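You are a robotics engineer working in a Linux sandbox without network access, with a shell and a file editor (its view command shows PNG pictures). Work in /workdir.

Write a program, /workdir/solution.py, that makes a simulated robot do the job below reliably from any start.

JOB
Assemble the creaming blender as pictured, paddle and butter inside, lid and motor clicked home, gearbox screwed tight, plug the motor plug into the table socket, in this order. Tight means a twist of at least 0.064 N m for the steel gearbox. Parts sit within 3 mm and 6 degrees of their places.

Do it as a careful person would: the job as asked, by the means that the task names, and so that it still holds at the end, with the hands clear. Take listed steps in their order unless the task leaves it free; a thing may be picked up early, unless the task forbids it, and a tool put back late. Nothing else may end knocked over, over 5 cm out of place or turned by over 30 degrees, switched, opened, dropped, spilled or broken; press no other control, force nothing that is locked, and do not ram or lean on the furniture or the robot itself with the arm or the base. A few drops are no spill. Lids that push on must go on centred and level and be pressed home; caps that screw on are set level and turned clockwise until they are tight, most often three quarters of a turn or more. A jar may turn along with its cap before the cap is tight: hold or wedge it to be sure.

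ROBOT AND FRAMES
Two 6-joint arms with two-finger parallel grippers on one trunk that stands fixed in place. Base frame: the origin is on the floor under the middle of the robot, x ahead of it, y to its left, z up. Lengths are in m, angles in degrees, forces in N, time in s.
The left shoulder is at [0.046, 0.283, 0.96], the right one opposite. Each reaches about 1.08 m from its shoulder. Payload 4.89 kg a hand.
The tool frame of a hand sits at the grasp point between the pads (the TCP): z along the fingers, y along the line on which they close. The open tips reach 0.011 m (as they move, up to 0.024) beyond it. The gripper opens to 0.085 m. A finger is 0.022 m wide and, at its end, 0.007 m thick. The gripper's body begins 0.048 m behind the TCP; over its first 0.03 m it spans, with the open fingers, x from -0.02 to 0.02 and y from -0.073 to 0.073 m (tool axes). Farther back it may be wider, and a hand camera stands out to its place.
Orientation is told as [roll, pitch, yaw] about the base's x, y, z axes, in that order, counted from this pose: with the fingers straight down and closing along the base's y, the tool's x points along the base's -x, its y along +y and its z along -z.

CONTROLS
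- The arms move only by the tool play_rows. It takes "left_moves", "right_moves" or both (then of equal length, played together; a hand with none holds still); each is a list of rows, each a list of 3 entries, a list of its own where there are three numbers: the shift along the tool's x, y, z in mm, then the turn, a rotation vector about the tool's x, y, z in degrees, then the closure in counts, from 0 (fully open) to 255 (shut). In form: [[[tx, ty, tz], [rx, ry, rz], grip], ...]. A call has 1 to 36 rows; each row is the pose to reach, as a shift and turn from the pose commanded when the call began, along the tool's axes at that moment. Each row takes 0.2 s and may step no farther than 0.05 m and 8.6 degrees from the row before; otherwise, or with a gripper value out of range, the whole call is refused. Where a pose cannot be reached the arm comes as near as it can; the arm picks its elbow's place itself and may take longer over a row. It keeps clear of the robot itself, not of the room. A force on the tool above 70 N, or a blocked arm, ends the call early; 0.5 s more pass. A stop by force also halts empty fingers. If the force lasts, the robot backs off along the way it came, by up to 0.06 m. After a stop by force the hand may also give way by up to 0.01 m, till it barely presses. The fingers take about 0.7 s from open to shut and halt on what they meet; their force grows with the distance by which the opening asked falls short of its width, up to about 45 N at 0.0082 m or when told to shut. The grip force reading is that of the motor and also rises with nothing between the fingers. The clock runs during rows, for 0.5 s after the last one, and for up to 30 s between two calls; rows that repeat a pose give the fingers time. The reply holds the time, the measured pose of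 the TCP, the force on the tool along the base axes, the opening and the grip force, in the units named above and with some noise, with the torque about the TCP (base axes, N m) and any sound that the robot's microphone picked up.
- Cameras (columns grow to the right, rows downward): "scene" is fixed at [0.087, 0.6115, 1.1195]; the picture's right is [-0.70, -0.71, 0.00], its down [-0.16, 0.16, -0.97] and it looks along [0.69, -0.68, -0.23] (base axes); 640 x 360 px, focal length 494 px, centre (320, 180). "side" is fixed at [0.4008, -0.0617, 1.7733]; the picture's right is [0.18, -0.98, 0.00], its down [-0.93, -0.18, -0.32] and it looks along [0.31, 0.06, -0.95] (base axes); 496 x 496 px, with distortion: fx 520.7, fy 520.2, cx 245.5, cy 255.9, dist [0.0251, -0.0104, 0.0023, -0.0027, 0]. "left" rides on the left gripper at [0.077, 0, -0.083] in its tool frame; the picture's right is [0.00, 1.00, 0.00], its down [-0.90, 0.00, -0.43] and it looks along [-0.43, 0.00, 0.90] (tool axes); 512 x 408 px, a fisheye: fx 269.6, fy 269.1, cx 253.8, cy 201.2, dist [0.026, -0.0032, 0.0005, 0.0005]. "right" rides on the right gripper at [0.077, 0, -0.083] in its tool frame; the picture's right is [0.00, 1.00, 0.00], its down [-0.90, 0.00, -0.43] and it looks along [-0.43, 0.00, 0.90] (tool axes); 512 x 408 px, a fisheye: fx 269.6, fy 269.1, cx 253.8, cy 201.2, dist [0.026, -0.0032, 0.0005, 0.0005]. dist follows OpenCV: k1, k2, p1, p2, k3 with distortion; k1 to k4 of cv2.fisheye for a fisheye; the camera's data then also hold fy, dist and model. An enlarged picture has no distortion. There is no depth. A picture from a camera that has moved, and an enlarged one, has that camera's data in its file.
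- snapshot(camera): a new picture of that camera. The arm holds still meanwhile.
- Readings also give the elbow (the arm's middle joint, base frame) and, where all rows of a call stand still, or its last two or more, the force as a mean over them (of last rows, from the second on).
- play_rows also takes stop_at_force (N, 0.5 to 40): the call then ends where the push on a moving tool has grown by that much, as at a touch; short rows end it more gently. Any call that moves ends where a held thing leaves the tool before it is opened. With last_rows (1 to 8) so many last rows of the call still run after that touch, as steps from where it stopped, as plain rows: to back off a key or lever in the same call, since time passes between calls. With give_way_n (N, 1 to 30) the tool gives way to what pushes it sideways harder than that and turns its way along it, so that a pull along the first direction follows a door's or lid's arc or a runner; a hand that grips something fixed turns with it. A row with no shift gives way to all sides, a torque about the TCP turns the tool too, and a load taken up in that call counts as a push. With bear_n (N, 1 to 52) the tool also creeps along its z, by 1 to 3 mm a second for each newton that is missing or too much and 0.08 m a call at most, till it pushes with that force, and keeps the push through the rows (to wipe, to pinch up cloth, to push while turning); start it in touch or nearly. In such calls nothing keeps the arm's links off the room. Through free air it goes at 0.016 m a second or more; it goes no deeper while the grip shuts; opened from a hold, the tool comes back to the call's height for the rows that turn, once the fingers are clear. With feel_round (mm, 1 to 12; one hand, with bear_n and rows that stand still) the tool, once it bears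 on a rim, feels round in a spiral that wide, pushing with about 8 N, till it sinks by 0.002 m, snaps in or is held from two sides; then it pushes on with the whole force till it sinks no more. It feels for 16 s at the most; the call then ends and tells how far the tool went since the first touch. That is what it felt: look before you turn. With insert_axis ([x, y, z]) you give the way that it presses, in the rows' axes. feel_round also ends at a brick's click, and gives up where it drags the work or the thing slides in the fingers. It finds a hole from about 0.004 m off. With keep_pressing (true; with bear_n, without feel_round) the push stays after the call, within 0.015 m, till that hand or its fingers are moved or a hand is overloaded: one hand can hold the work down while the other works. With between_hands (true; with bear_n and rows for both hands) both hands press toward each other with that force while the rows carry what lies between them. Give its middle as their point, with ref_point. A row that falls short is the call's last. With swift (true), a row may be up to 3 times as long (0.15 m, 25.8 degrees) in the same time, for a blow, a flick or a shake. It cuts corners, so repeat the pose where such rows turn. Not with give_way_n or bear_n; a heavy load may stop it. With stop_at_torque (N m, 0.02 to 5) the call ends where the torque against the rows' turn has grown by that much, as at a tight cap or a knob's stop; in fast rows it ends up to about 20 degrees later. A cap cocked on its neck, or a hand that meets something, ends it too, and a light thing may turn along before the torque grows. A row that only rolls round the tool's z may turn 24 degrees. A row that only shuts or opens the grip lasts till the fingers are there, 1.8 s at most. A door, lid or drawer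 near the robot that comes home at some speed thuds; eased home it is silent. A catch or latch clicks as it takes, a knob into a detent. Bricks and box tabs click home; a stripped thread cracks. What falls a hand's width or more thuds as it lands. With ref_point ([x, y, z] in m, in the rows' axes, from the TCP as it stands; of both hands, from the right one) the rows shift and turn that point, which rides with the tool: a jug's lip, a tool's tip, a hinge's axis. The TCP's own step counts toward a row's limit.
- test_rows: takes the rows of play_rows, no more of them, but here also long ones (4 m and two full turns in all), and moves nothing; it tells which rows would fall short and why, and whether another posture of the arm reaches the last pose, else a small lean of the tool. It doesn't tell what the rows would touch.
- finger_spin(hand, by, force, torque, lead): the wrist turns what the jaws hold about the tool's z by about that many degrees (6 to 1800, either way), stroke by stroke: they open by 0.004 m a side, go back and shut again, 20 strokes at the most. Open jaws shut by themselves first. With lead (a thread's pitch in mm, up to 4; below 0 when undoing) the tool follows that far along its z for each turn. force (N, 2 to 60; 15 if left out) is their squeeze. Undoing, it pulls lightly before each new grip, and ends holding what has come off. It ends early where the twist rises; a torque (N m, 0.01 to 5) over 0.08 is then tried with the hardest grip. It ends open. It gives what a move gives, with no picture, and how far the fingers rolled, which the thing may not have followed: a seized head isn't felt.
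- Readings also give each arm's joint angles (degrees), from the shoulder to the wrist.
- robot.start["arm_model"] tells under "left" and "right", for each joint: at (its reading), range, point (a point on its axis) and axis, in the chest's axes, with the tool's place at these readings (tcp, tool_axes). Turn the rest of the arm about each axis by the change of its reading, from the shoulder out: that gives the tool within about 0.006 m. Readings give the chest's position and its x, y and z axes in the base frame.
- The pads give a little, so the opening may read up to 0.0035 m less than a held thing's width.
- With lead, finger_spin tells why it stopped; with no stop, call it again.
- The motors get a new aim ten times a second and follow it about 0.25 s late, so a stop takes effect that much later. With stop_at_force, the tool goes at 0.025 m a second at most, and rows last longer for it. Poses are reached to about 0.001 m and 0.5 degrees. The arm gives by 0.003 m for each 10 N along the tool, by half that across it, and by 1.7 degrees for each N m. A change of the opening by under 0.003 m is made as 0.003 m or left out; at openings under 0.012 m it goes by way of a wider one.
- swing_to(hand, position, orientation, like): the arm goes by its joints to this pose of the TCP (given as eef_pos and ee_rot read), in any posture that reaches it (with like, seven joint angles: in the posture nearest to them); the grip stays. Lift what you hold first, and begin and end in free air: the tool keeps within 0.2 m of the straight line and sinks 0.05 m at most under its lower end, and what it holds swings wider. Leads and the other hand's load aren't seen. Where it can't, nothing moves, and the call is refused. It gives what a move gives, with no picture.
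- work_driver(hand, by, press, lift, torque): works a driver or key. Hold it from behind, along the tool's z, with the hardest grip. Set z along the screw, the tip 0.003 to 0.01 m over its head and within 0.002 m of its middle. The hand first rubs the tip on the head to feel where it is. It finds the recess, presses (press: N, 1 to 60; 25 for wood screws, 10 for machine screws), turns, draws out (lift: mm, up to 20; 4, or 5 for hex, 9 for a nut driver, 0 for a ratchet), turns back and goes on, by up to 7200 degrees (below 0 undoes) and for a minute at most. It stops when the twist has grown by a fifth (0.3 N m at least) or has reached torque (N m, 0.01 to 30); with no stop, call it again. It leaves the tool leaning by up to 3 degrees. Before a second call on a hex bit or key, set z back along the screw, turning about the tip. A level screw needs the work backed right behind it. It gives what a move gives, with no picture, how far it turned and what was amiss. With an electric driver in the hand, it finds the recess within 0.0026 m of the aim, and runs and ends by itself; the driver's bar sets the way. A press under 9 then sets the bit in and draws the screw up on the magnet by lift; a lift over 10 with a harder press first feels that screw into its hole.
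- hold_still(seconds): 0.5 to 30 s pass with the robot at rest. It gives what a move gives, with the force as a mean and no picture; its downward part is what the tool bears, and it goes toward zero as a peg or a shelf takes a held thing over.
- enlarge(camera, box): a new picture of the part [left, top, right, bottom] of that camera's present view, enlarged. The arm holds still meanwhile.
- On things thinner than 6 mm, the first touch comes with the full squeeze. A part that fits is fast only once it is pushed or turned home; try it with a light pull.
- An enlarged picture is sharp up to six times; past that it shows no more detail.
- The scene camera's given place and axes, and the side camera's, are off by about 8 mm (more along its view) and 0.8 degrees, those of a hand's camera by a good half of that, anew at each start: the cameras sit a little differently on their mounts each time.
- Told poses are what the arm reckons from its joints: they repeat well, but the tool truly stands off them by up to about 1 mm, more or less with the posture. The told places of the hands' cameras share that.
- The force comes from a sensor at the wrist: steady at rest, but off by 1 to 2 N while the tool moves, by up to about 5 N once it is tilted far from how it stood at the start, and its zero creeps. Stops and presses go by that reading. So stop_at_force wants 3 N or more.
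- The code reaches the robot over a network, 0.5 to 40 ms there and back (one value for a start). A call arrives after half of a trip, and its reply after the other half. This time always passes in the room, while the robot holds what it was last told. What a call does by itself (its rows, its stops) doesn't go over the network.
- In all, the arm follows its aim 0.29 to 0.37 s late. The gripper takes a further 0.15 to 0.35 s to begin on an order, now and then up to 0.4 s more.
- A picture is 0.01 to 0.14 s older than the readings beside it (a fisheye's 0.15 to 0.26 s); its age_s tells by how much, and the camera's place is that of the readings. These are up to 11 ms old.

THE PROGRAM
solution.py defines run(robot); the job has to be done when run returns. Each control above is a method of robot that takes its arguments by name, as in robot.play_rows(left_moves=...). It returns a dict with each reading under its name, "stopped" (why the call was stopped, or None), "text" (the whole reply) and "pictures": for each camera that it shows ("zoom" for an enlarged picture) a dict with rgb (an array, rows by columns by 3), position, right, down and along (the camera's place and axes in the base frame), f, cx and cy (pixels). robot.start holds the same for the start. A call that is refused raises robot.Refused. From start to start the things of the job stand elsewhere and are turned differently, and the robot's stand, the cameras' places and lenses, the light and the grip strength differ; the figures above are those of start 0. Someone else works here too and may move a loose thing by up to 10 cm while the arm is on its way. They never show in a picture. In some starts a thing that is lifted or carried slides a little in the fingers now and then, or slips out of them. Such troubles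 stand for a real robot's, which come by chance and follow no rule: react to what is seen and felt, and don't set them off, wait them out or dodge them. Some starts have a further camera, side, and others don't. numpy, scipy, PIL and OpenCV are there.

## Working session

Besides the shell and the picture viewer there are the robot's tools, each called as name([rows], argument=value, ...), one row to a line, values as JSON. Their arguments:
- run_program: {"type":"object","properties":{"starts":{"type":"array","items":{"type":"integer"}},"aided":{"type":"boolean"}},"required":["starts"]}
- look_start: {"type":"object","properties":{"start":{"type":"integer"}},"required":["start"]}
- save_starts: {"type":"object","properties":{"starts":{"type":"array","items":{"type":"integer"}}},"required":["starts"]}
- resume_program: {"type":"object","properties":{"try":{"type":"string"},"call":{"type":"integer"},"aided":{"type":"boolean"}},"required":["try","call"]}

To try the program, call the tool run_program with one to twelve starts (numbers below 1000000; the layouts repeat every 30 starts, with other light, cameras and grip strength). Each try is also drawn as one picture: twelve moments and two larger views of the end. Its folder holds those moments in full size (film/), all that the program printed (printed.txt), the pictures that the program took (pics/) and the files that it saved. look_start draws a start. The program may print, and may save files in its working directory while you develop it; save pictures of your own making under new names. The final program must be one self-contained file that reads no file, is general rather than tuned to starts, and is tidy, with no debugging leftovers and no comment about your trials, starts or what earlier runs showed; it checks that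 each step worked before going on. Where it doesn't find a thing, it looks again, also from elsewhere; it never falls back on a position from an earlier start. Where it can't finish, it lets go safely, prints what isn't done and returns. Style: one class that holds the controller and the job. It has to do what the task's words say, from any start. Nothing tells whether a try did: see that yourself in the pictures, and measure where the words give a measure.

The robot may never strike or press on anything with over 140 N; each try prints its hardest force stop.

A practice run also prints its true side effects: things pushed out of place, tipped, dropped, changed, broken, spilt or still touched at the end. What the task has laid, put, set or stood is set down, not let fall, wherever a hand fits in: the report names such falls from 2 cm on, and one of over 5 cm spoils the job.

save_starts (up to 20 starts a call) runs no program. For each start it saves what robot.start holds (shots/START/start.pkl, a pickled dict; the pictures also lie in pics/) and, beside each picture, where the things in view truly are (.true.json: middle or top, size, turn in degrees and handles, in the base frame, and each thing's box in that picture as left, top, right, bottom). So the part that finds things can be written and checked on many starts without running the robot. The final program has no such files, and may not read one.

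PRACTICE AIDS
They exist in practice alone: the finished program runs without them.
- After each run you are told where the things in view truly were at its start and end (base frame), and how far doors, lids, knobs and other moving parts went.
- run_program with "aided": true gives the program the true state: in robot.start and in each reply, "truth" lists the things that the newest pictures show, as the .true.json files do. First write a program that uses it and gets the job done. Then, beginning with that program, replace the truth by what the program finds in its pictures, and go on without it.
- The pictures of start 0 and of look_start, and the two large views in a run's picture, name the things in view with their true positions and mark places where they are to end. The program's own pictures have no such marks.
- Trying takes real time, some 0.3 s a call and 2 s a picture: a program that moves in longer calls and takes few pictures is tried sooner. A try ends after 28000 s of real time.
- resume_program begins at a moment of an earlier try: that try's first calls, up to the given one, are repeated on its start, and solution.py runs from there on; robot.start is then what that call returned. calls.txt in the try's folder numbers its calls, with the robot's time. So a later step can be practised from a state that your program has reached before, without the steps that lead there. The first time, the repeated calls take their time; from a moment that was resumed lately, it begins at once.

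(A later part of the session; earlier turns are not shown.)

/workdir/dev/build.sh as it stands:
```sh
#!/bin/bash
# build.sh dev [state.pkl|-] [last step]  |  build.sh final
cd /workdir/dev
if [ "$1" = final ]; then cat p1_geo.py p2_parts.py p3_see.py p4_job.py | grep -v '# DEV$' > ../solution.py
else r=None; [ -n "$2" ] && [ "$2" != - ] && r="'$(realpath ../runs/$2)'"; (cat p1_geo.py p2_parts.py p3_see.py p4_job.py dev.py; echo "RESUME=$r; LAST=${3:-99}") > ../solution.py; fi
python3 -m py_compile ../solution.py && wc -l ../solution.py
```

```bash
cd /workdir; cat dev/p3_see.py
```

```text
# ---------------------------------------------------------------- seeing

def camera_pose(picture):
    return pose(picture['position'], np.transpose([picture[k] for k in ('right', 'down', 'along')]))


def project(picture, points):
    """The pixels (as array indices) at which points show."""
    v = (points - place(picture['eye'])) @ picture['eye'][:3, :3]
    r = np.hypot(v[..., 0], v[..., 1]) + 1e-12
    if picture.get('model') == 'fisheye':
        angle = np.arctan2(r, v[..., 2])
        scale = angle * np.polyval([*picture['dist'][::-1], 1], angle ** 2) / r
    else:
        scale = 1 / np.maximum(v[..., 2], 1e-3)
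    focal = np.array([picture['f'], picture.get('fy', picture['f'])])
    return v[..., :2] * scale[..., None] * focal + [picture['cx'] - 0.5, picture['cy'] - 0.5]


def rays(picture, pixels):
    """The directions of a fisheye's pixels in the camera's own axes."""
    xy = (pixels + 0.5 - [picture['cx'], picture['cy']]) / [picture['f'], picture['fy']]
    angle = r = np.linalg.norm(xy, axis=1) + 1e-12
    for _ in range(6):
        angle = r / np.polyval([*picture['dist'][::-1], 1], angle ** 2)
    return np.c_[xy * (np.sin(angle) / r)[:, None], np.cos(angle)]


def sample(image, pixels, **border):
    return cv2.remap(image, pixels.astype(np.float32), None, cv2.INTER_LINEAR, **border)


def in_view(picture, points, cover=None):
    """Which points lie in the picture and behind none of the covering balls."""
    at = project(picture, points)
    seen = (at > 3).all(1) & (at < np.array(picture['rgb'].shape[1::-1]) - 4).all(1)
    if cover is not None:
        ways, balls = points - place(picture['eye']), cover[:, :3] - place(picture['eye'])
        depth = unit(ways) @ balls.T
        seen &= ~(((balls ** 2).sum(1) - depth ** 2 < cover[:, 3] ** 2) & (depth > 0)
                  & (depth < np.linalg.norm(ways, axis=1)[:, None] + 2 * MM)).any(1)
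    return seen


def outline(model, T, eye, count=140):
    """Points on the edges that a shape shows to an eye, with their outward directions and signs."""
    eye = apply(np.linalg.inv(T), eye[None])[0]
    found = [np.zeros((3, 0, 3))]
    if model['solids']:
        look = unit(model['middle'] - eye)
        side = unit(np.cross(look, np.eye(3)[np.argmin(np.abs(look))]))
        plane = np.array([side, np.cross(look, side)])
        flat = lambda v: (v - eye) @ plane.T / ((v - eye) @ look)[:, None]
        hulls = []
        for solid in model['solids']:
            rim = solid[cv2.convexHull((flat(solid) * 1e3).astype(np.float32), returnPoints=False)[:, 0]]
            edge = np.roll(flat(rim), -1, 0) - flat(rim)
            length = np.linalg.norm(edge, axis=1) + 1e-12
            normal = np.c_[edge[:, 1], -edge[:, 0]] / length[:, None]
            hulls.append((rim, length, normal, (flat(rim) * normal).sum(1)))
        step = 2 * np.ptp(flat(np.vstack([hull[0] for hull in hulls])), axis=0).sum() / count
        for i, (rim, length, normal, _) in enumerate(hulls):
            run = np.r_[0, np.cumsum(length)]
            at = np.arange(step / 2, run[-1], step)
            k = np.searchsorted(run, at) - 1
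            edge = (np.roll(rim, -1, 0) - rim)[k]
            points = rim[k] + edge * ((at - run[k]) / length[k])[:, None]
            out = np.cross(edge, points - eye)
            out *= np.sign((out * (normal[k] @ plane)).sum(1))[:, None]
            bare = np.ones(len(k), bool)
            for j, (_, _, other, offset) in enumerate(hulls):
                bare &= (flat(points) @ other.T - offset).max(1) > (1e-4 if j < i else -1e-4) - (j == i)
                bare &= ((flat(points) + 1e-3 * normal[k]) @ other.T - offset).max(1) > 0
            found.append((points[bare], out[bare], np.full((bare.sum(), 3), model['sign'])))
    for points, sign in model['marks']:
        out = np.cross(np.roll(points, -1, 0) - np.roll(points, 1, 0), points - eye)
        if (out * (points - points.mean(0))).sum() < 0:
            found.append((points, -out, np.full(points.shape, sign)))
    for points in model['bands']:
        out = np.cross(np.roll(points, -1, 0) - np.roll(points, 1, 0), points - eye)
        near = (unit(points - points.mean(0)) * unit(eye - points)).sum(1) > 0.3
        found.append((points[near], out[near], np.zeros((near.sum(), 3))))
    points, out, signs = map(np.concatenate, zip(*found))
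    return apply(T, points), unit(out) @ T[:3, :3].T, signs


def edges(picture, points, out, signs, reach):
    """The five strongest edges across each outline point: their offsets and strengths, and a pixel's size."""
    pixel = 1.0 if picture.get('model') else 2.0
    if 'soft' not in picture:
        picture['soft'] = cv2.GaussianBlur(picture['rgb'].astype(np.float32), (0, 0), 0.6 * pixel)
    at = project(picture, points)
    way = (project(picture, points + out * MM) - at) / MM
    size = 1 / (np.linalg.norm(way, axis=1) + 1e-9)
    step = np.maximum(reach / 16, size * pixel / 2)[:, None]
    k = np.arange(-18, 19)
    line = at[:, None] + way[:, None] * (step * k)[..., None]
    aside = (np.c_[-way[:, 1], way[:, 0]] * size[:, None])[:, None]
    colour = sum(sample(picture['soft'], line + o * aside, borderMode=cv2.BORDER_REPLICATE)
                 for o in (-1.5, 0, 1.5)) / 3
    inner, outer = colour[:, :-2], colour[:, 2:]
    change = (inner - outer) / ((inner + outer).mean(2, keepdims=True) / 2 + 25)
    strength = np.sqrt(change.mean(2) ** 2 + 4 * change.var(2)) * ((signs[:, None] * change).sum(2) >= 0)
    a, b, c = strength[:, :-2], strength[:, 1:-1], strength[:, 2:]
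    peak = b * ((b > a) & (b >= c))
    offset = (k[2:-2] + (peak > 0) * 0.5 * (a - c) / np.minimum(a - 2 * b + c, -1e-9)) * step
    best = np.argsort(-peak, 1)[:, :5]
    peak, offset = np.take_along_axis(peak, best, 1), np.take_along_axis(offset, best, 1)
    return offset, peak ** 2 / (peak ** 2 + 0.05 ** 2), size


def fit(model, T, pictures, spread, reach=0.008, count=140, axes=np.eye(4), cover=None):
    """Moves a shape onto its edges in the pictures. Returns its pose and the share of its outline that was found.

    spread holds how far it may be off, in mm and degrees, along and about the given axes.
    """
    spread = np.maximum(np.r_[np.multiply(spread[:3], MM), np.radians(spread[3:])], 1e-7)
    axes, moved, rng = axes[:3, :3], np.zeros(6), np.random.default_rng(0)
    while True:
        pivot, found = apply(T, model['middle'][None])[0], []
        for picture in pictures:
            points, out, signs = outline(model, T, place(picture['eye']), count)
            seen = in_view(picture, points, cover)
            if seen.any():
                found.append((np.c_[out @ axes, np.cross(points - pivot, out) @ axes][seen],
                              *edges(picture, points[seen], out[seen], signs[seen], reach)))
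        if sum(len(part[0]) for part in found) < 20:
            return T, 0.0
        slope, offset, weight, size = map(np.concatenate, zip(*found))
        blur = np.maximum(0.8 * size, max(reach / 6, 0.25 * MM))[:, None]
        match = lambda x: weight * np.exp(-0.5 * (((x @ slope.T)[..., None] - offset) / blur) ** 2)
        range_ = np.linalg.cholesky(np.linalg.inv(slope.T @ slope / len(slope) * (6 / reach) ** 2
                                                  + np.diag(spread ** -2)))
        x = np.zeros(6)
        for scale in (1.5, 0.75, 0.4):
            trials = x + np.vstack([np.zeros(6), rng.normal(size=(150, 6)) @ range_.T * scale])
            x = trials[np.argmax(match(trials).max(2).mean(1) - 0.01 * (((trials + moved) / spread) ** 2).sum(1))]
        for _ in range(8):
            score = match(x)
            aim, score = offset[np.arange(len(offset)), score.argmax(1)], score.max(1)
            pull = slope.T * score / blur[:, 0] ** 2 / len(slope)
            x = np.linalg.solve(pull @ slope + np.diag(0.03 / spread ** 2), pull @ aim - 0.03 * moved / spread ** 2)
        moved += x
        T = pose(pivot + axes @ x[:3]) @ spin(np.degrees(axes @ x[3:])) @ pose(-pivot) @ T
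        if reach < 0.002:
            return T, float(score.mean())
        reach /= 2


def matched_rays(pictures):
    """Pairs of rays that meet in the same spot of the room: the two pictures' numbers and the two rays."""
    features = []
    for picture in pictures:
        grey = cv2.cvtColor(picture['rgb'], cv2.COLOR_RGB2GRAY)
        finder = cv2.SIFT_create(contrastThreshold=0.012, enable_precise_upscale=True)
        spots, looks = finder.detectAndCompute(grey, beside_fingers(grey.shape).astype(np.uint8))
        small = np.array([spot.size < 9 for spot in spots])
        features.append((rays(picture, np.array([spot.pt for spot in spots])[small]),
                         np.sqrt(looks / looks.sum(1, keepdims=True))[small]))
    pairs = []
    for i, j in zip(*np.triu_indices(len(pictures), 1)):
        (a, a_looks), (b, b_looks), A, B = features[i], features[j], pictures[i]['eye'], pictures[j]['eye']
        planes = unit(np.cross(place(A) - place(B), a @ A[:3, :3].T))
        alike = a_looks @ b_looks.T * (np.abs(planes @ B[:3, :3] @ b.T) < 0.07)
        best = alike.argmax(1)
        second, first = np.sqrt(np.maximum(2 - 2 * np.sort(alike, 1)[:, -2:], 0)).T
        good = (alike.argmax(0)[best] == np.arange(len(a))) & (first < 0.75 * second) & (first < 0.5)
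        pairs.append((np.full(good.sum(), i), np.full(good.sum(), j), a[good], b[best[good]]))
    return map(np.concatenate, zip(*pairs))


def beside_fingers(size):
    """The part of a hand camera's picture that the open hand leaves free."""
    free = np.ones(size[:2], bool)
    free[235:, :180] = free[235:, -180:] = free[370:] = False
    return free


def calibrate(pictures):
    """How a hand camera truly sits against its told pose: the room gives its turn, its open fingers its place."""
    first = pictures[0]
    i, j, a, b = matched_rays(pictures)
    told = np.array([picture['eye'] for picture in pictures])

    def misses(mount):
        eyes = told @ mount
        u, v = np.einsum('nij,nj->ni', eyes[i, :3, :3], a), np.einsum('nij,nj->ni', eyes[j, :3, :3], b)
        m, n = np.cross(place(eyes[i]) - place(eyes[j]), u), np.cross(place(eyes[i]) - place(eyes[j]), v)
        return first['f'] * (m * v).sum(1) / np.sqrt((m * m + n * n).sum(1))

    def solve(mount, unknowns):
        x = np.zeros(unknowns)
        for scale in (3, 1, 0.3):
            x = least_squares(lambda x: np.r_[misses(mount(x)), x / 20], x, loss='cauchy', f_scale=scale).x
        return mount(x)

    rough = solve(lambda x: pose(x[:3] * MM) @ spin(x[3:]), 6)
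    fingers = dict(first, eye=first['eye'] @ rough, rgb=np.median([picture['rgb'] for picture in pictures], 0))
    pads, quality = fit(SHAPES['pads'], first['tool'], [fingers], (3, 3, 3, 0, 0, 0), 0.004)
    if quality < 0.4:
        return rough
    true, seen = place(between(first['eye'], first['tool'])), place(between(fingers['eye'], pads))
    return solve(lambda x: pose(true) @ spin(x) @ pose(-seen), 3)


GRID = 2 * MM
FIELD = np.stack(np.meshgrid(np.arange(0.46, 1.16, GRID), np.arange(-0.44, 0.56, GRID), indexing='ij'), -1)


def from_above(pictures, height):
    """Each picture's balanced log colours on the table's field at one height, NaN where it does not show."""
    points = np.dstack([FIELD, np.full(FIELD.shape[:2], height)])
    views = []
    for picture in pictures:
        if 'tones' not in picture:
            tones = np.log(picture['rgb'].astype(np.float32) + 4)
            tones[~beside_fingers(tones.shape)] = np.nan
            middle = sample(tones, project(picture, points[110:250, 130:360]), borderValue=[np.nan] * 3)
            picture['tones'] = tones - np.nanmedian(np.vstack([*middle, *tones[:200:40, ::40]]), 0)
        views.append(sample(picture['tones'], project(picture, points), borderValue=[np.nan] * 3))
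    return np.array(views)


def median(views):
    count = np.isfinite(views).sum(0, keepdims=True)
    return np.take_along_axis(np.sort(views, 0), np.vstack([(count - 1) // 2, count // 2]) % len(views), 0).mean(0)


def level(pictures, height):
    """The table's field from above, sharp at one height."""
    return median(from_above(pictures, height))


def relief(pictures, height):
    """How much more than usual the pictures disagree in their detail at one height, as they do where things stand."""
    detail = np.array([view - cv2.GaussianBlur(view, (0, 0), 3) for view in from_above(pictures, height)])
    spread = cv2.GaussianBlur(np.nan_to_num(median(np.abs(detail - median(detail)).mean(3)), nan=1), (0, 0), 3)
    return spread / np.percentile(spread[110:250, 130:360], 25)


def grain(image):
    """For each cell, how clearly an edge runs through it and which way, as a doubled angle."""
    slope = cv2.Sobel(image, cv2.CV_32F, 0, 1) / 8 + 1j * cv2.Sobel(image, cv2.CV_32F, 1, 0) / 8
    doubled = np.nan_to_num(slope.mean(2) ** 2 + 4 * ((slope - slope.mean(2, keepdims=True)) ** 2).mean(2))
    doubled /= np.abs(doubled) + 0.04 ** 2
    return np.array([cv2.GaussianBlur(part.astype(np.float32), (0, 0), 0.8) for part in (doubled.real, doubled.imag)])


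def posts(pictures, foot, radius, heights):
    """For each cell, how clearly the pictures show the two sides of a round post that stands on it."""
    index, found = (FIELD - FIELD[0, 0])[..., ::-1] / GRID, []
    for height in heights:
        for picture, view in zip(pictures, from_above(pictures, foot + height)):
            side = unit(FIELD - place(picture['eye'])[:2]) @ [1j, -1]
            along = (np.tensordot([1, -1j], grain(view), 1) * side ** 2).real + 0 * view[..., 0]
            aside = np.dstack([side.imag, side.real]) * radius / GRID
            found.append(np.minimum(*[sample(along, index + sign * aside) for sign in (1, -1)]))
    return np.nansum(found, 0) / np.maximum(np.isfinite(found).sum(0), len(found) / 3)


def likely_places(model, rest, edge_maps, span, allowed, count, known=None):
    """The best (score, x, y, yaw) matches of a shape's outline from above, with an edge map for each height.

    What matches in the known edge maps too counts less.
    """
    points, out, _ = outline(model, rest, np.array([0, 0, 0.8]), 200)
    layer = np.abs(points[:, 2:] / MM - list(edge_maps)).argmin(1)
    half = int(np.linalg.norm(points[:, :2], axis=1).max() / GRID) + 2

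    def match(maps, yaw):
        spots, score = np.round(apply(turn(Z, yaw), points)[:, :2] / GRID).astype(int) + half, 0
        for k, edge_map in enumerate(maps.values()):
            stamp = np.zeros((2 * half + 1, 2 * half + 1), complex)
            np.add.at(stamp, tuple(spots[layer == k].T), np.exp(2j * np.radians(heading(out[layer == k]) + yaw)))
            for a, b in zip(edge_map, (stamp.real, stamp.imag)):
                score += cv2.filter2D(a, -1, b, borderType=cv2.BORDER_CONSTANT) / (layer == k).sum() / len(maps)
        return score

    best, best_yaw = np.full(allowed.shape, -1.0), np.zeros(allowed.shape)
    for yaw in np.arange(-span / 2, span / 2 + 1, 100 / half):
        score = match(edge_maps, yaw) - (0.8 * np.maximum(match(known, yaw), 0) if known else 0)
        best_yaw[score > best] = yaw
        best = np.maximum(best, score)
    best[~allowed] = -1
    found = []
    while len(found) < count and best.max() > 0:
        cell = np.unravel_index(best.argmax(), best.shape)
        found.append((best[cell], *FIELD[cell], best_yaw[cell]))
        best[np.linalg.norm(FIELD - FIELD[cell], axis=2) < 0.015] = -1
    return found


def cells(points):
    """The indices of the field's cells under points."""
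    index = np.round((points[..., :2] - FIELD[0, 0]) / GRID).astype(int)
    return tuple(np.moveaxis(np.clip(index, 0, np.array(FIELD.shape[:2]) - 1), -1, 0))


def around(T, radius):
    return np.linalg.norm(FIELD - place(T)[:2], axis=2) < radius


def disc(radius):
    return cv2.getStructuringElement(cv2.MORPH_ELLIPSE, (2 * int(radius / GRID) + 1,) * 2)


def footprint(points, margin):
    """The cells under a part, and up to a margin around it."""
    mask = cv2.fillConvexPoly(np.zeros(FIELD.shape[:2], np.uint8), cv2.convexHull(np.c_[cells(points)[::-1]]), 1)
    return cv2.dilate(mask, disc(margin)) > 0


def patches(mask, width, area):
    """The parts of a mask that are at least so wide and so large, each as its cells' places."""
    count, labels = cv2.connectedComponents(cv2.morphologyEx(mask.astype(np.uint8), cv2.MORPH_OPEN, disc(width / 2)))
    return [FIELD[labels == k] for k in range(1, count) if (labels == k).sum() * GRID ** 2 > area]


def table_top(pictures, height):
    """Where the table is bare, in light or shade, and where it extends."""
    tones, flat = np.nan_to_num(level(pictures, height + 3 * MM), nan=-9), relief(pictures, height) < 1.7
    bare = (tones.std(2) < np.where(flat, 0.08, 0.06)) & (np.abs(tones.mean(2) + 0.05) < np.where(flat, 0.8, 0.3))
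    extent = cv2.erode(footprint(np.vstack(patches(bare, 0.02, 0.01)), 0).astype(np.uint8), disc(0.008)) > 0
    return bare & extent, extent


def things(covered):
    """The corners of each large thing that covers a part of the table."""
    covered = cv2.morphologyEx(covered.astype(np.uint8), cv2.MORPH_CLOSE, disc(0.012))
    return [patch[ConvexHull(patch).vertices] for patch in patches(covered, 0.04, 0.004)]


def wall(corners, foot, back):
    """Points on a wall through some corners that leans back a little less than the boards with the pictures do."""
    line = np.vstack([np.linspace(a, b, int(np.linalg.norm(a - b) / 0.008) + 2)
                      for a, b in zip(corners, np.roll(corners, 1, 0))])
    return np.vstack([np.c_[line, np.full(len(line), foot + z)] + 0.45 * z * back for z in np.arange(0, 0.2, 0.01)])


def bright_lines(tones, contrast):
    """The cells of a level picture through which a cord may run."""
    return cv2.morphologyEx(np.nan_to_num(tones.mean(2)), cv2.MORPH_TOPHAT, disc(0.008)) > contrast


def cord_near(pictures, tub):
    """Whether a cord runs over the tub's mouth."""
    return any(bright_lines(level(pictures, tub[2, 3] + height), 0.25)[around(tub, 0.05)].sum() > 25
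               for height in (0.082, 0.09, 0.098))
```

```bash
cd /workdir; cat dev/p1_geo.py dev/p2_parts.py
```

```text
"""Assembles the creaming blender and plugs it in.

Both hand cameras survey the table and are calibrated on the way. The parts are found by fitting their
outlines to the pictures. Each part is then taken with a grip that is planned for reach and clearance,
measured in the hand, set in place by touch and checked. Poses are 4 x 4 matrices in the base frame.
"""
from collections import namedtuple

import cv2
import numpy as np
from scipy.optimize import least_squares
from scipy.spatial import ConvexHull, cKDTree
from scipy.spatial.distance import cdist
from scipy.spatial.transform import Rotation

X, Y, Z = np.eye(3)
MM = 0.001


# ---------------------------------------------------------------- poses

def unit(v):
    return v / np.linalg.norm(v, axis=-1, keepdims=True)


def pose(p=(0, 0, 0), R=np.eye(3)):
    p, R = np.asarray(p, float), np.asarray(R, float)
    T = np.zeros(np.broadcast_shapes(p.shape[:-1], R.shape[:-2]) + (4, 4))
    T[..., :3, :3], T[..., :3, 3], T[..., 3, 3] = R, p, 1
    return T


def spin(vector):
    """The turn about the origin by a rotation vector in degrees."""
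    vector = np.asarray(vector, float)
    R = Rotation.from_rotvec(vector.reshape(-1, 3), degrees=True).as_matrix()
    return pose(R=R.reshape(vector.shape + (3,)))


def turn(axis, degrees):
    return spin(np.multiply.outer(degrees, axis))


def rotvec(T):
    return Rotation.from_matrix(T[..., :3, :3]).as_rotvec(degrees=True)


def place(T):
    return T[..., :3, 3]


def apply(T, points):
    return points @ np.swapaxes(T[..., :3, :3], -1, -2) + place(T)[..., None, :]


def between(a, b):
    """The pose b as seen from the pose a."""
    return np.linalg.inv(a) @ b


def heading(v):
    return np.degrees(np.arctan2(v[..., 1], v[..., 0]))


def lean(T):
    """The angle of a pose's z axis from the vertical."""
    return np.degrees(np.arccos(np.clip(T[..., 2, 2], -1, 1)))


def gap(a, b):
    """The level distance between two poses."""
    return np.linalg.norm((place(a) - place(b))[..., :2], axis=-1)


def effort(path, step):
    """How many rows it takes to each pose of a path, at a step in metres and a turn to match."""
    moves = between(path[:-1], path[1:])
    rows = np.maximum(np.linalg.norm(place(moves), axis=1), np.linalg.norm(rotvec(moves), axis=1) / 190) / step
    return np.r_[0, np.cumsum(rows + 1e-9)]


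def spaced(path, count):
    """So many poses, evenly spread along a path after its first."""
    run = effort(path, 1)
    at = np.linspace(0, run[-1], count + 1)[1:]
    k = np.clip(np.searchsorted(run, at) - 1, 0, len(path) - 2)
    share, moves = ((at - run[k]) / np.diff(run)[k])[:, None], between(path[k], path[k + 1])
    return path[k] @ pose(place(moves) * share) @ spin(rotvec(moves) * share)


DOWN = turn(Y, 180)


# ---------------------------------------------------------------- the arms

def arm_geometry(model, chest):
    point, axis = np.array(model['point']), np.array(model['axis'])
    side = np.sign(axis[0, 2])
    link = lambda a, b: np.linalg.norm(np.cross(point[b] - point[a], axis[1]))
    return dict(base=point[0] + chest, side=side, upper=link(1, 3), fore=link(3, 4),
                offset=(point[6] - point[0]) @ axis[1], wrist=-side * (point[6] - point[5]) @ axis[5],
                tool=abs((model['tcp'] - point[5]) @ model['tool_axes'][2]),
                limits=np.delete(model['range'], 2, 0))


def joints(arm, T):
    """The six joint angles for tool poses, and the reach that is left over."""
    x, z = T[..., :3, 0], T[..., :3, 2]
    wrist = place(T) - arm['tool'] * z - arm['base']
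    across = np.clip(arm['offset'] / np.hypot(wrist[..., 0], wrist[..., 1]), -1, 1)
    swing = np.arctan2(wrist[..., 1], wrist[..., 0]) - np.arcsin(across)
    out = np.stack([np.cos(swing), np.sin(swing), 0 * swing], -1)
    normal = np.cross(Z, out)
    link = unit(np.cross(z, normal) + 1e-12)
    end = wrist - arm['wrist'] * link
    r, h, a, b = (end * out).sum(-1), end[..., 2], arm['upper'], arm['fore']
    elbow = np.arccos(np.clip((r * r + h * h - a * a - b * b) / (2 * a * b), -1, 1))
    shoulder = np.arctan2(r, h) - np.arctan2(b * np.sin(elbow), a + b * np.cos(elbow))
    pitch = np.pi / 2 + shoulder + elbow - np.arctan2((link * out).sum(-1), link[..., 2])
    yaw = np.arccos(np.clip(arm['side'] * (z * normal).sum(-1), -1, 1))
    roll = arm['side'] * np.arctan2((np.cross(x, link) * z).sum(-1), -(link * x).sum(-1))
    q = np.degrees(np.stack([arm['side'] * swing, shoulder, elbow, pitch, yaw, roll], -1))
    q[..., 3] = (q[..., 3] + 76) % 360 - 76
    return q, a + b - np.hypot(r, h)


def linkage(arm, q):
    """The tool poses for joint angles, and the corners of the arm from the elbow on."""
    swing, shoulder, elbow, pitch, yaw, roll = np.radians(np.moveaxis(q, -1, 0))[..., None]
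    out = np.cos(swing) * X + arm['side'] * np.sin(swing) * Y
    normal = np.cross(Z, out)
    along = lambda angle: np.sin(angle) * out + np.cos(angle) * Z
    bend = arm['base'] + arm['upper'] * along(shoulder)
    end = bend + arm['fore'] * along(shoulder + elbow)
    link = along(np.pi / 2 + shoulder + elbow - pitch)
    knee = end + arm['offset'] * normal
    wrist = knee + arm['wrist'] * link
    z = np.sin(yaw) * np.cross(normal, link) + arm['side'] * np.cos(yaw) * normal
    x = -link * np.cos(roll) + np.cross(link, z) * np.sin(arm['side'] * roll)
    T = pose(wrist + arm['tool'] * z, np.stack([x, np.cross(z, x), z], -1))
    return T, np.stack([bend, end, knee, wrist], -2)


def reaches(arm, T, slack=0.006):
    """Whether the arm takes tool poses with some reach and joint travel to spare, and its wrist well bent."""
    q, left = joints(arm, T)
    within = (q > arm['limits'][:, 0] + 6) & (q < arm['limits'][:, 1] - 6)
    return within.all(-1) & (left > slack) & (np.abs(q[..., 4] - 90) < 68)


# ---------------------------------------------------------------- the parts (sizes in mm)

def ring(radius, z, count=48):
    a = np.linspace(0, 2 * np.pi, count, endpoint=False)
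    return np.c_[radius * np.cos(a), radius * np.sin(a), np.full(count, float(z))] * MM


def square(half, z):
    side = np.c_[np.full(12, half), np.linspace(-0.8, 0.8, 12) * half, np.full(12, z)] * MM
    return apply(turn(Z, [0, 90, 180, 270]), side).reshape(-1, 3)


def turned(*profile):
    """The convex pieces of a round body, from its (radius, height) profile."""
    return [np.vstack([ring(*a), ring(*b)]) for a, b in zip(profile, profile[1:])]


def block(size, middle, radius):
    """A box with rounded edges."""
    k = np.arange(90) + 0.5
    h = 1 - k / 45
    ball = np.c_[np.sqrt(1 - h * h) * np.cos(2.4 * k), np.sqrt(1 - h * h) * np.sin(2.4 * k), h]
    corners = 2 * np.array(list(np.ndindex(2, 2, 2))) - 1
    points = [c * (np.array(size) / 2 - radius) + radius * np.vstack([ball[(ball * c > 0).all(1)], np.diag(c)])
              for c in corners]
    return (np.vstack(points) + middle) * MM


def along_x(points, y, z):
    return apply(pose([0, y * MM, z * MM]) @ turn(Y, 90), points)


def shape(solids=(), sign=0, marks=(), bands=()):
    """Convex pieces, circles on a face and circles round a side.

    A sign tells a bright (1) from a dark (-1) inside, for all colours or for each.
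    """
    return dict(solids=list(solids), sign=sign, marks=list(marks), bands=list(bands),
                middle=np.vstack(list(solids) + [mark for mark, _ in marks]).mean(0))


def pad(y):
    """The dark face of an open finger, in the tool's frame."""
    corners = [apply(pose(np.multiply([x, y + side, 7], MM)) @ turn(X, 90), ring(4, 0, 16))
               for x in (-7, 7) for side in (-0.6, 0.6)]
    return np.vstack(corners + [block((22, 0, 0), (0, y, -26.5), 0)])


SHAPES = dict(
    pads=shape([pad(-43.45), pad(43.45)], -1),
    tub=shape(marks=[(ring(62.3, 85, 72), 1), (ring(58.7, 85, 72), -1)]),
    paddle=shape(turned((11, 0), (12, 1), (12, 5), (8, 18), (8, 67), (4.5, 71), (4.5, 87.5), (2.5, 92))
                 + [block((44, 4, 18), (x, 0, 11), 1.4) for x in (-30, 30)], 0, [(ring(8, 67, 24), 0)]),
    butter=shape([block((26, 26, 26), (0, 0, 13), 2)], (1, 0.35, -1), [(square(12.4, 25.4), 0)]),
    lid=shape(turned((66.4, 0), (66.5, 11.5), (64.3, 14)) + turned((21, 14), (21, 32.5), (19.6, 34)),
              marks=[(ring(5.5, 34, 32), -1), (ring(19.6, 34), 0),
                     (ring(62.6, 0)[::-1], -1), (ring(12.3, 10, 24)[::-1], 0)]),
    gearbox=shape(turned((25.8, 0), (26.5, 4), (26.7, 17), (25.1, 44), (24, 46)),
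                  marks=[(ring(24, 46), 0), (ring(16.5, 46), 0), (ring(14.5, 44), 0),
                         (ring(25.8, 0)[::-1], 0), (ring(23, 0)[::-1], 0)], bands=[ring(26.6, 4.2), ring(26.6, 17)]),
    motor=shape(turned((12, 0), (13.8, 2), (13.8, 15)) + turned((6, 174), (4, 188))
                + turned((22.6, 15), (25.5, 27), (27, 55), (26, 87), (22.4, 120.5), (22.2, 147), (23.5, 161),
                         (19, 174)),
                bands=[ring(22.2, 147.3), ring(22.6, 15)]),
    plug=shape([block((34, 36, 18), (0, 0, 9), 5), along_x(turned((4, -29), (6, -17))[0], 0, 9)]
               + [along_x(pin, y, 9) for y in (-9.5, 9.5) for pin in turned((2, 17), (2, 35), (1, 36))]),
    socket=shape([block((9.4, 84, 84), (4.7, 0, 44), 3), block((51, 92.4, 86), (35.5, 0, 43), 4.5)], 1,
                 [(along_x(ring(2.7, 0, 20), y, 44)[::-1], -1) for y in (-9.5, 9.5)]
                 + [(along_x(ring(r, 0, 36), 0, 44)[::-1], sign) for r, sign in ((24.2, 1), (25.3, -1))]),
    holder=shape(turned((45, 0), (45, 6), (30, 20)), marks=[(ring(30, 20), 0)]),
)


def rest(x, z, pitch, roll=0):
    return pose([x * MM, 0, z * MM]) @ turn(Y, pitch) @ turn(Z, roll)


# The ways a part rests on the table: its pose, the heights at which its outline is sharp, the turn to search.
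RESTS = dict(
    tub=[(pose(), [85], 0)],
    socket=[(pose(), [85], 180)],
    holder=[(pose(), [10], 0)],
    lid=[(pose(), [10], 0), (rest(0, 34, 180), [30], 0)],
    gearbox=[(pose(), [46], 0), (rest(0, 46, 180), [46], 0), (rest(-23, 27.5, 93), [26, 46], 360)],
    motor=[(rest(0, 4, 0), [165], 0), (rest(-94, 29, 92, 180), [25], 360)],
    plug=[(pose(), [10], 360)],
    paddle=[(pose(), [3, 20, 65], 180), (rest(-30, 12.3, 93.7, 90), [10], 360)],
    butter=[(rest(0, 3, 0), [25], 90)],
)

# The share of its outline by which a part is known, where that is less than for the small ones.
SURE = dict(tub=0.25, socket=0.27, lid=0.28, holder=0.32)

# The height of each part's foot over the tub's when it is home.
SEATS = dict(tub=0, paddle=6 * MM, butter=6 * MM, lid=75 * MM, gearbox=89 * MM, motor=120 * MM)
BESIDE_BLADES = turn(Z, [90, -90]) @ pose(28 * MM * X)  # the cubes' places, seen from the paddle
PLUGGED = pose([-17 * MM, 0, 35.5 * MM])  # the plug's place, seen from the socket


def skin(solids, spacing=4 * MM):
    """Points spread over the surface of convex pieces."""
    points = []
    for solid in solids:
        for a, b, c in solid[ConvexHull(solid, qhull_options='QJ').simplices]:
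            n = int(np.linalg.norm([b - a, c - a, c - b], axis=1).max() / spacing * 1.5) + 2
            u, v = np.array(np.triu_indices(n)) / (n - 1)
            points.append(a + np.outer(u, b - c) + np.outer(v, c - a))
    points = np.vstack(points)
    return points[np.unique(np.round(points / spacing), axis=0, return_index=True)[1]]


SKINS = {kind: skin(SHAPES[kind]['solids']) for kind in RESTS if kind != 'tub'}
SKINS['tub'] = np.vstack([ring(r, z, 96) for z in range(5, 86, 4) for r in (59, 62)])


# ---------------------------------------------------------------- the hand

OPEN = 85 * MM


def tip(opening):
    """How far the fingertips reach beyond the grasp point."""
    return np.sqrt(0.0575 ** 2 - (opening / 2 - 0.0055) ** 2) - 0.033


def hand_balls(opening):
    """The hand as balls (x, y, z, radius) in the tool's frame."""
    y, z = opening / MM / 2, tip(opening) / MM
    chain = lambda a, b, count, xs, radius: [(x, side * v, w, radius) for v, w in np.linspace(a, b, count)
                                             for x in xs for side in (-1, 1)]
    return MM * np.array(
        chain((y + 3.7, z - 4), (y + 3.7, z - 34), 5, (-7, 0, 7), 4)
        + chain((y + 5, z - 18), (y + 10, z - 44), 3, (-3, 3), 6)
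        + chain((y + 22, z - 53), (56, -76), 3, (-6, 6), 8)
        + chain((y + 7, z - 47), (16, -72), 3, (-12, 0, 12), 7.5)
        + chain((12, -58), (28, -70), 2, (-10, 10), 10)
        + [(0, 0, z, 38) for z in (-108, -130, -155)] + [(0, 0, z, 45) for z in (-190, -242)]
        + [(-40, -12, -107, 19), (-40, 12, -107, 19), (82, 0, -97, 23), (55, 0, -115, 12)])


def grips(point, beyond, width, tilts, rise=True):
    """Tool poses that close along y on a part, the tips a little beyond a point, leaning by each of the tilts.

    With rise, the point is the lowest that a fingertip may come to.
    """
    tilts = np.array(tilts, float)
    angle = np.radians(tilts)
    lift = rise * (beyond * np.cos(angle) + 9 * np.abs(np.sin(angle)))
    return (pose((point + np.outer(lift, Z)) * MM) @ turn(Y, -tilts) @ DOWN
            @ pose([0, 0, beyond * MM - tip(width * MM)]))


def products(first, second):
    """Each of some poses combined with each of some others."""
    return (first[:, None] @ second).reshape(-1, 4, 4)


ROUND = turn(Z, np.arange(0, 360, 10))
LEANS = [0, 10, -10, 20, -20, 30, -30, 40, -40]
FLIP = turn(Z, 180)
ALONG_MOTOR = pose([0, 0, 92 * MM]) @ turn(Y, 90)  # at its point of balance, short of its button
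ROCKED = pose(9 * MM * Z) @ turn(X, [0, 12, -12]) @ pose(-9 * MM * Z)

# How a lid that has slipped may lie on the tub or lean against it, seen from the tub.
ASKEW = np.vstack([ROUND[::3] @ rest(12, 85, 12), ROUND[::2] @ rest(28, 82, 13), ROUND @ rest(63, 58, 63),
                   ROUND[::2] @ rest(44, 79, 17)])

# The turns under which a part grips the same, its grips (best first), its width there and the opening to come with.
Grips = namedtuple('Grips', 'turns holds width opening')

# The grips in which the parts are put in their places.
FITTING = dict(
    tub=Grips(ROUND, grips((0, 60.5, 64), 12, 4, LEANS), 4 * MM, 30 * MM),
    paddle=Grips(ROUND, np.vstack([grips((0, 0, z), 14, 16, LEANS) for z in (46, 54)]), 16 * MM, 40 * MM),
    butter=Grips(ROUND[::9], grips((-5.5, 0, 18), 0, 26, [2]) @ turn(Z, [0, 180]), 26 * MM, 38 * MM),
    lid=Grips(ROUND, grips((0, 0, 17), 8, 42, LEANS), 42 * MM, 60 * MM),
    gearbox=Grips(ROUND, grips((0, 0, 6), 12, 52, LEANS), 52 * MM, 68 * MM),
    motor=Grips(ROUND, ALONG_MOTOR @ grips((0, 0, 0), 14, 52, [30, 35, 25, 40, 20, 45, 15, 10, 5, 0], False) @ FLIP,
                52 * MM, 68 * MM),
    plug=Grips(ROCKED, grips((-2, 0, 3), 6, 36, [20, 15, 25, 30]), 36 * MM, 50 * MM),
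)

# The grips for only moving a part that lies out of reach or hemmed in.
MOVING = dict(
    FITTING,
    butter=FITTING['butter']._replace(holds=grips((0, 0, 8), 4, 26, LEANS)),
    lid=FITTING['lid']._replace(holds=grips((0, 0, 17), 8, 42, LEANS + [50, -50])),
    gearbox=FITTING['gearbox']._replace(holds=grips((0, 0, 6), 10, 52, LEANS + [50, -50, 60, -60])),
    paddle=FITTING['paddle']._replace(holds=grips((0, 0, 40), 10, 16, LEANS + [50, -50, 60, -60])),
    motor=FITTING['motor']._replace(holds=products(
        ALONG_MOTOR @ grips((0, 0, 0), 14, 52, [0, 15, -15, 30, -30, 45, -45], False), turn(Z, [180, 0]))),
    plug=FITTING['plug']._replace(holds=products(grips((-2, 0, 3), 6, 36, LEANS), turn(Z, [0, 180]))),
)

# The grips for picking up a part that has fallen over.
RIGHTING = dict(
    paddle=FITTING['paddle']._replace(holds=grips((0, 0, 34), 5, 16, [90, -90, 105, -105, 75, -75, 120, -120], False)),
    lid=Grips(ROUND, turn(Y, 180) @ grips((0, 64.5, -8), 4, 4, [0, 15, -15, 30, -30]), 4 * MM, 20 * MM),
    gearbox=FITTING['gearbox']._replace(holds=grips((0, 0, 16), 8, 52, np.arange(180, -180, -15), False)),
)

# The poses of the shut hand for a push along x, the fingertips at the origin.
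PUSHES = products(spin([(a, b, 0) for a in (0, 18, -18, 36, -36) for b in (0, 18, -18, 36)]),
                  ROUND[::9] @ DOWN @ pose(-tip(0) * Z))
```

```bash
cd /workdir; dev/build.sh final; awk 'length>120' solution.py | wc -l; grep -n 'DEV\|self.log\|truth\|open(' solution.py | head; python3 -m pyflakes solution.py 2>/dev/null | head; cp solution.py dev/final_c.py
```

```text
1645 ../solution.py
0
```

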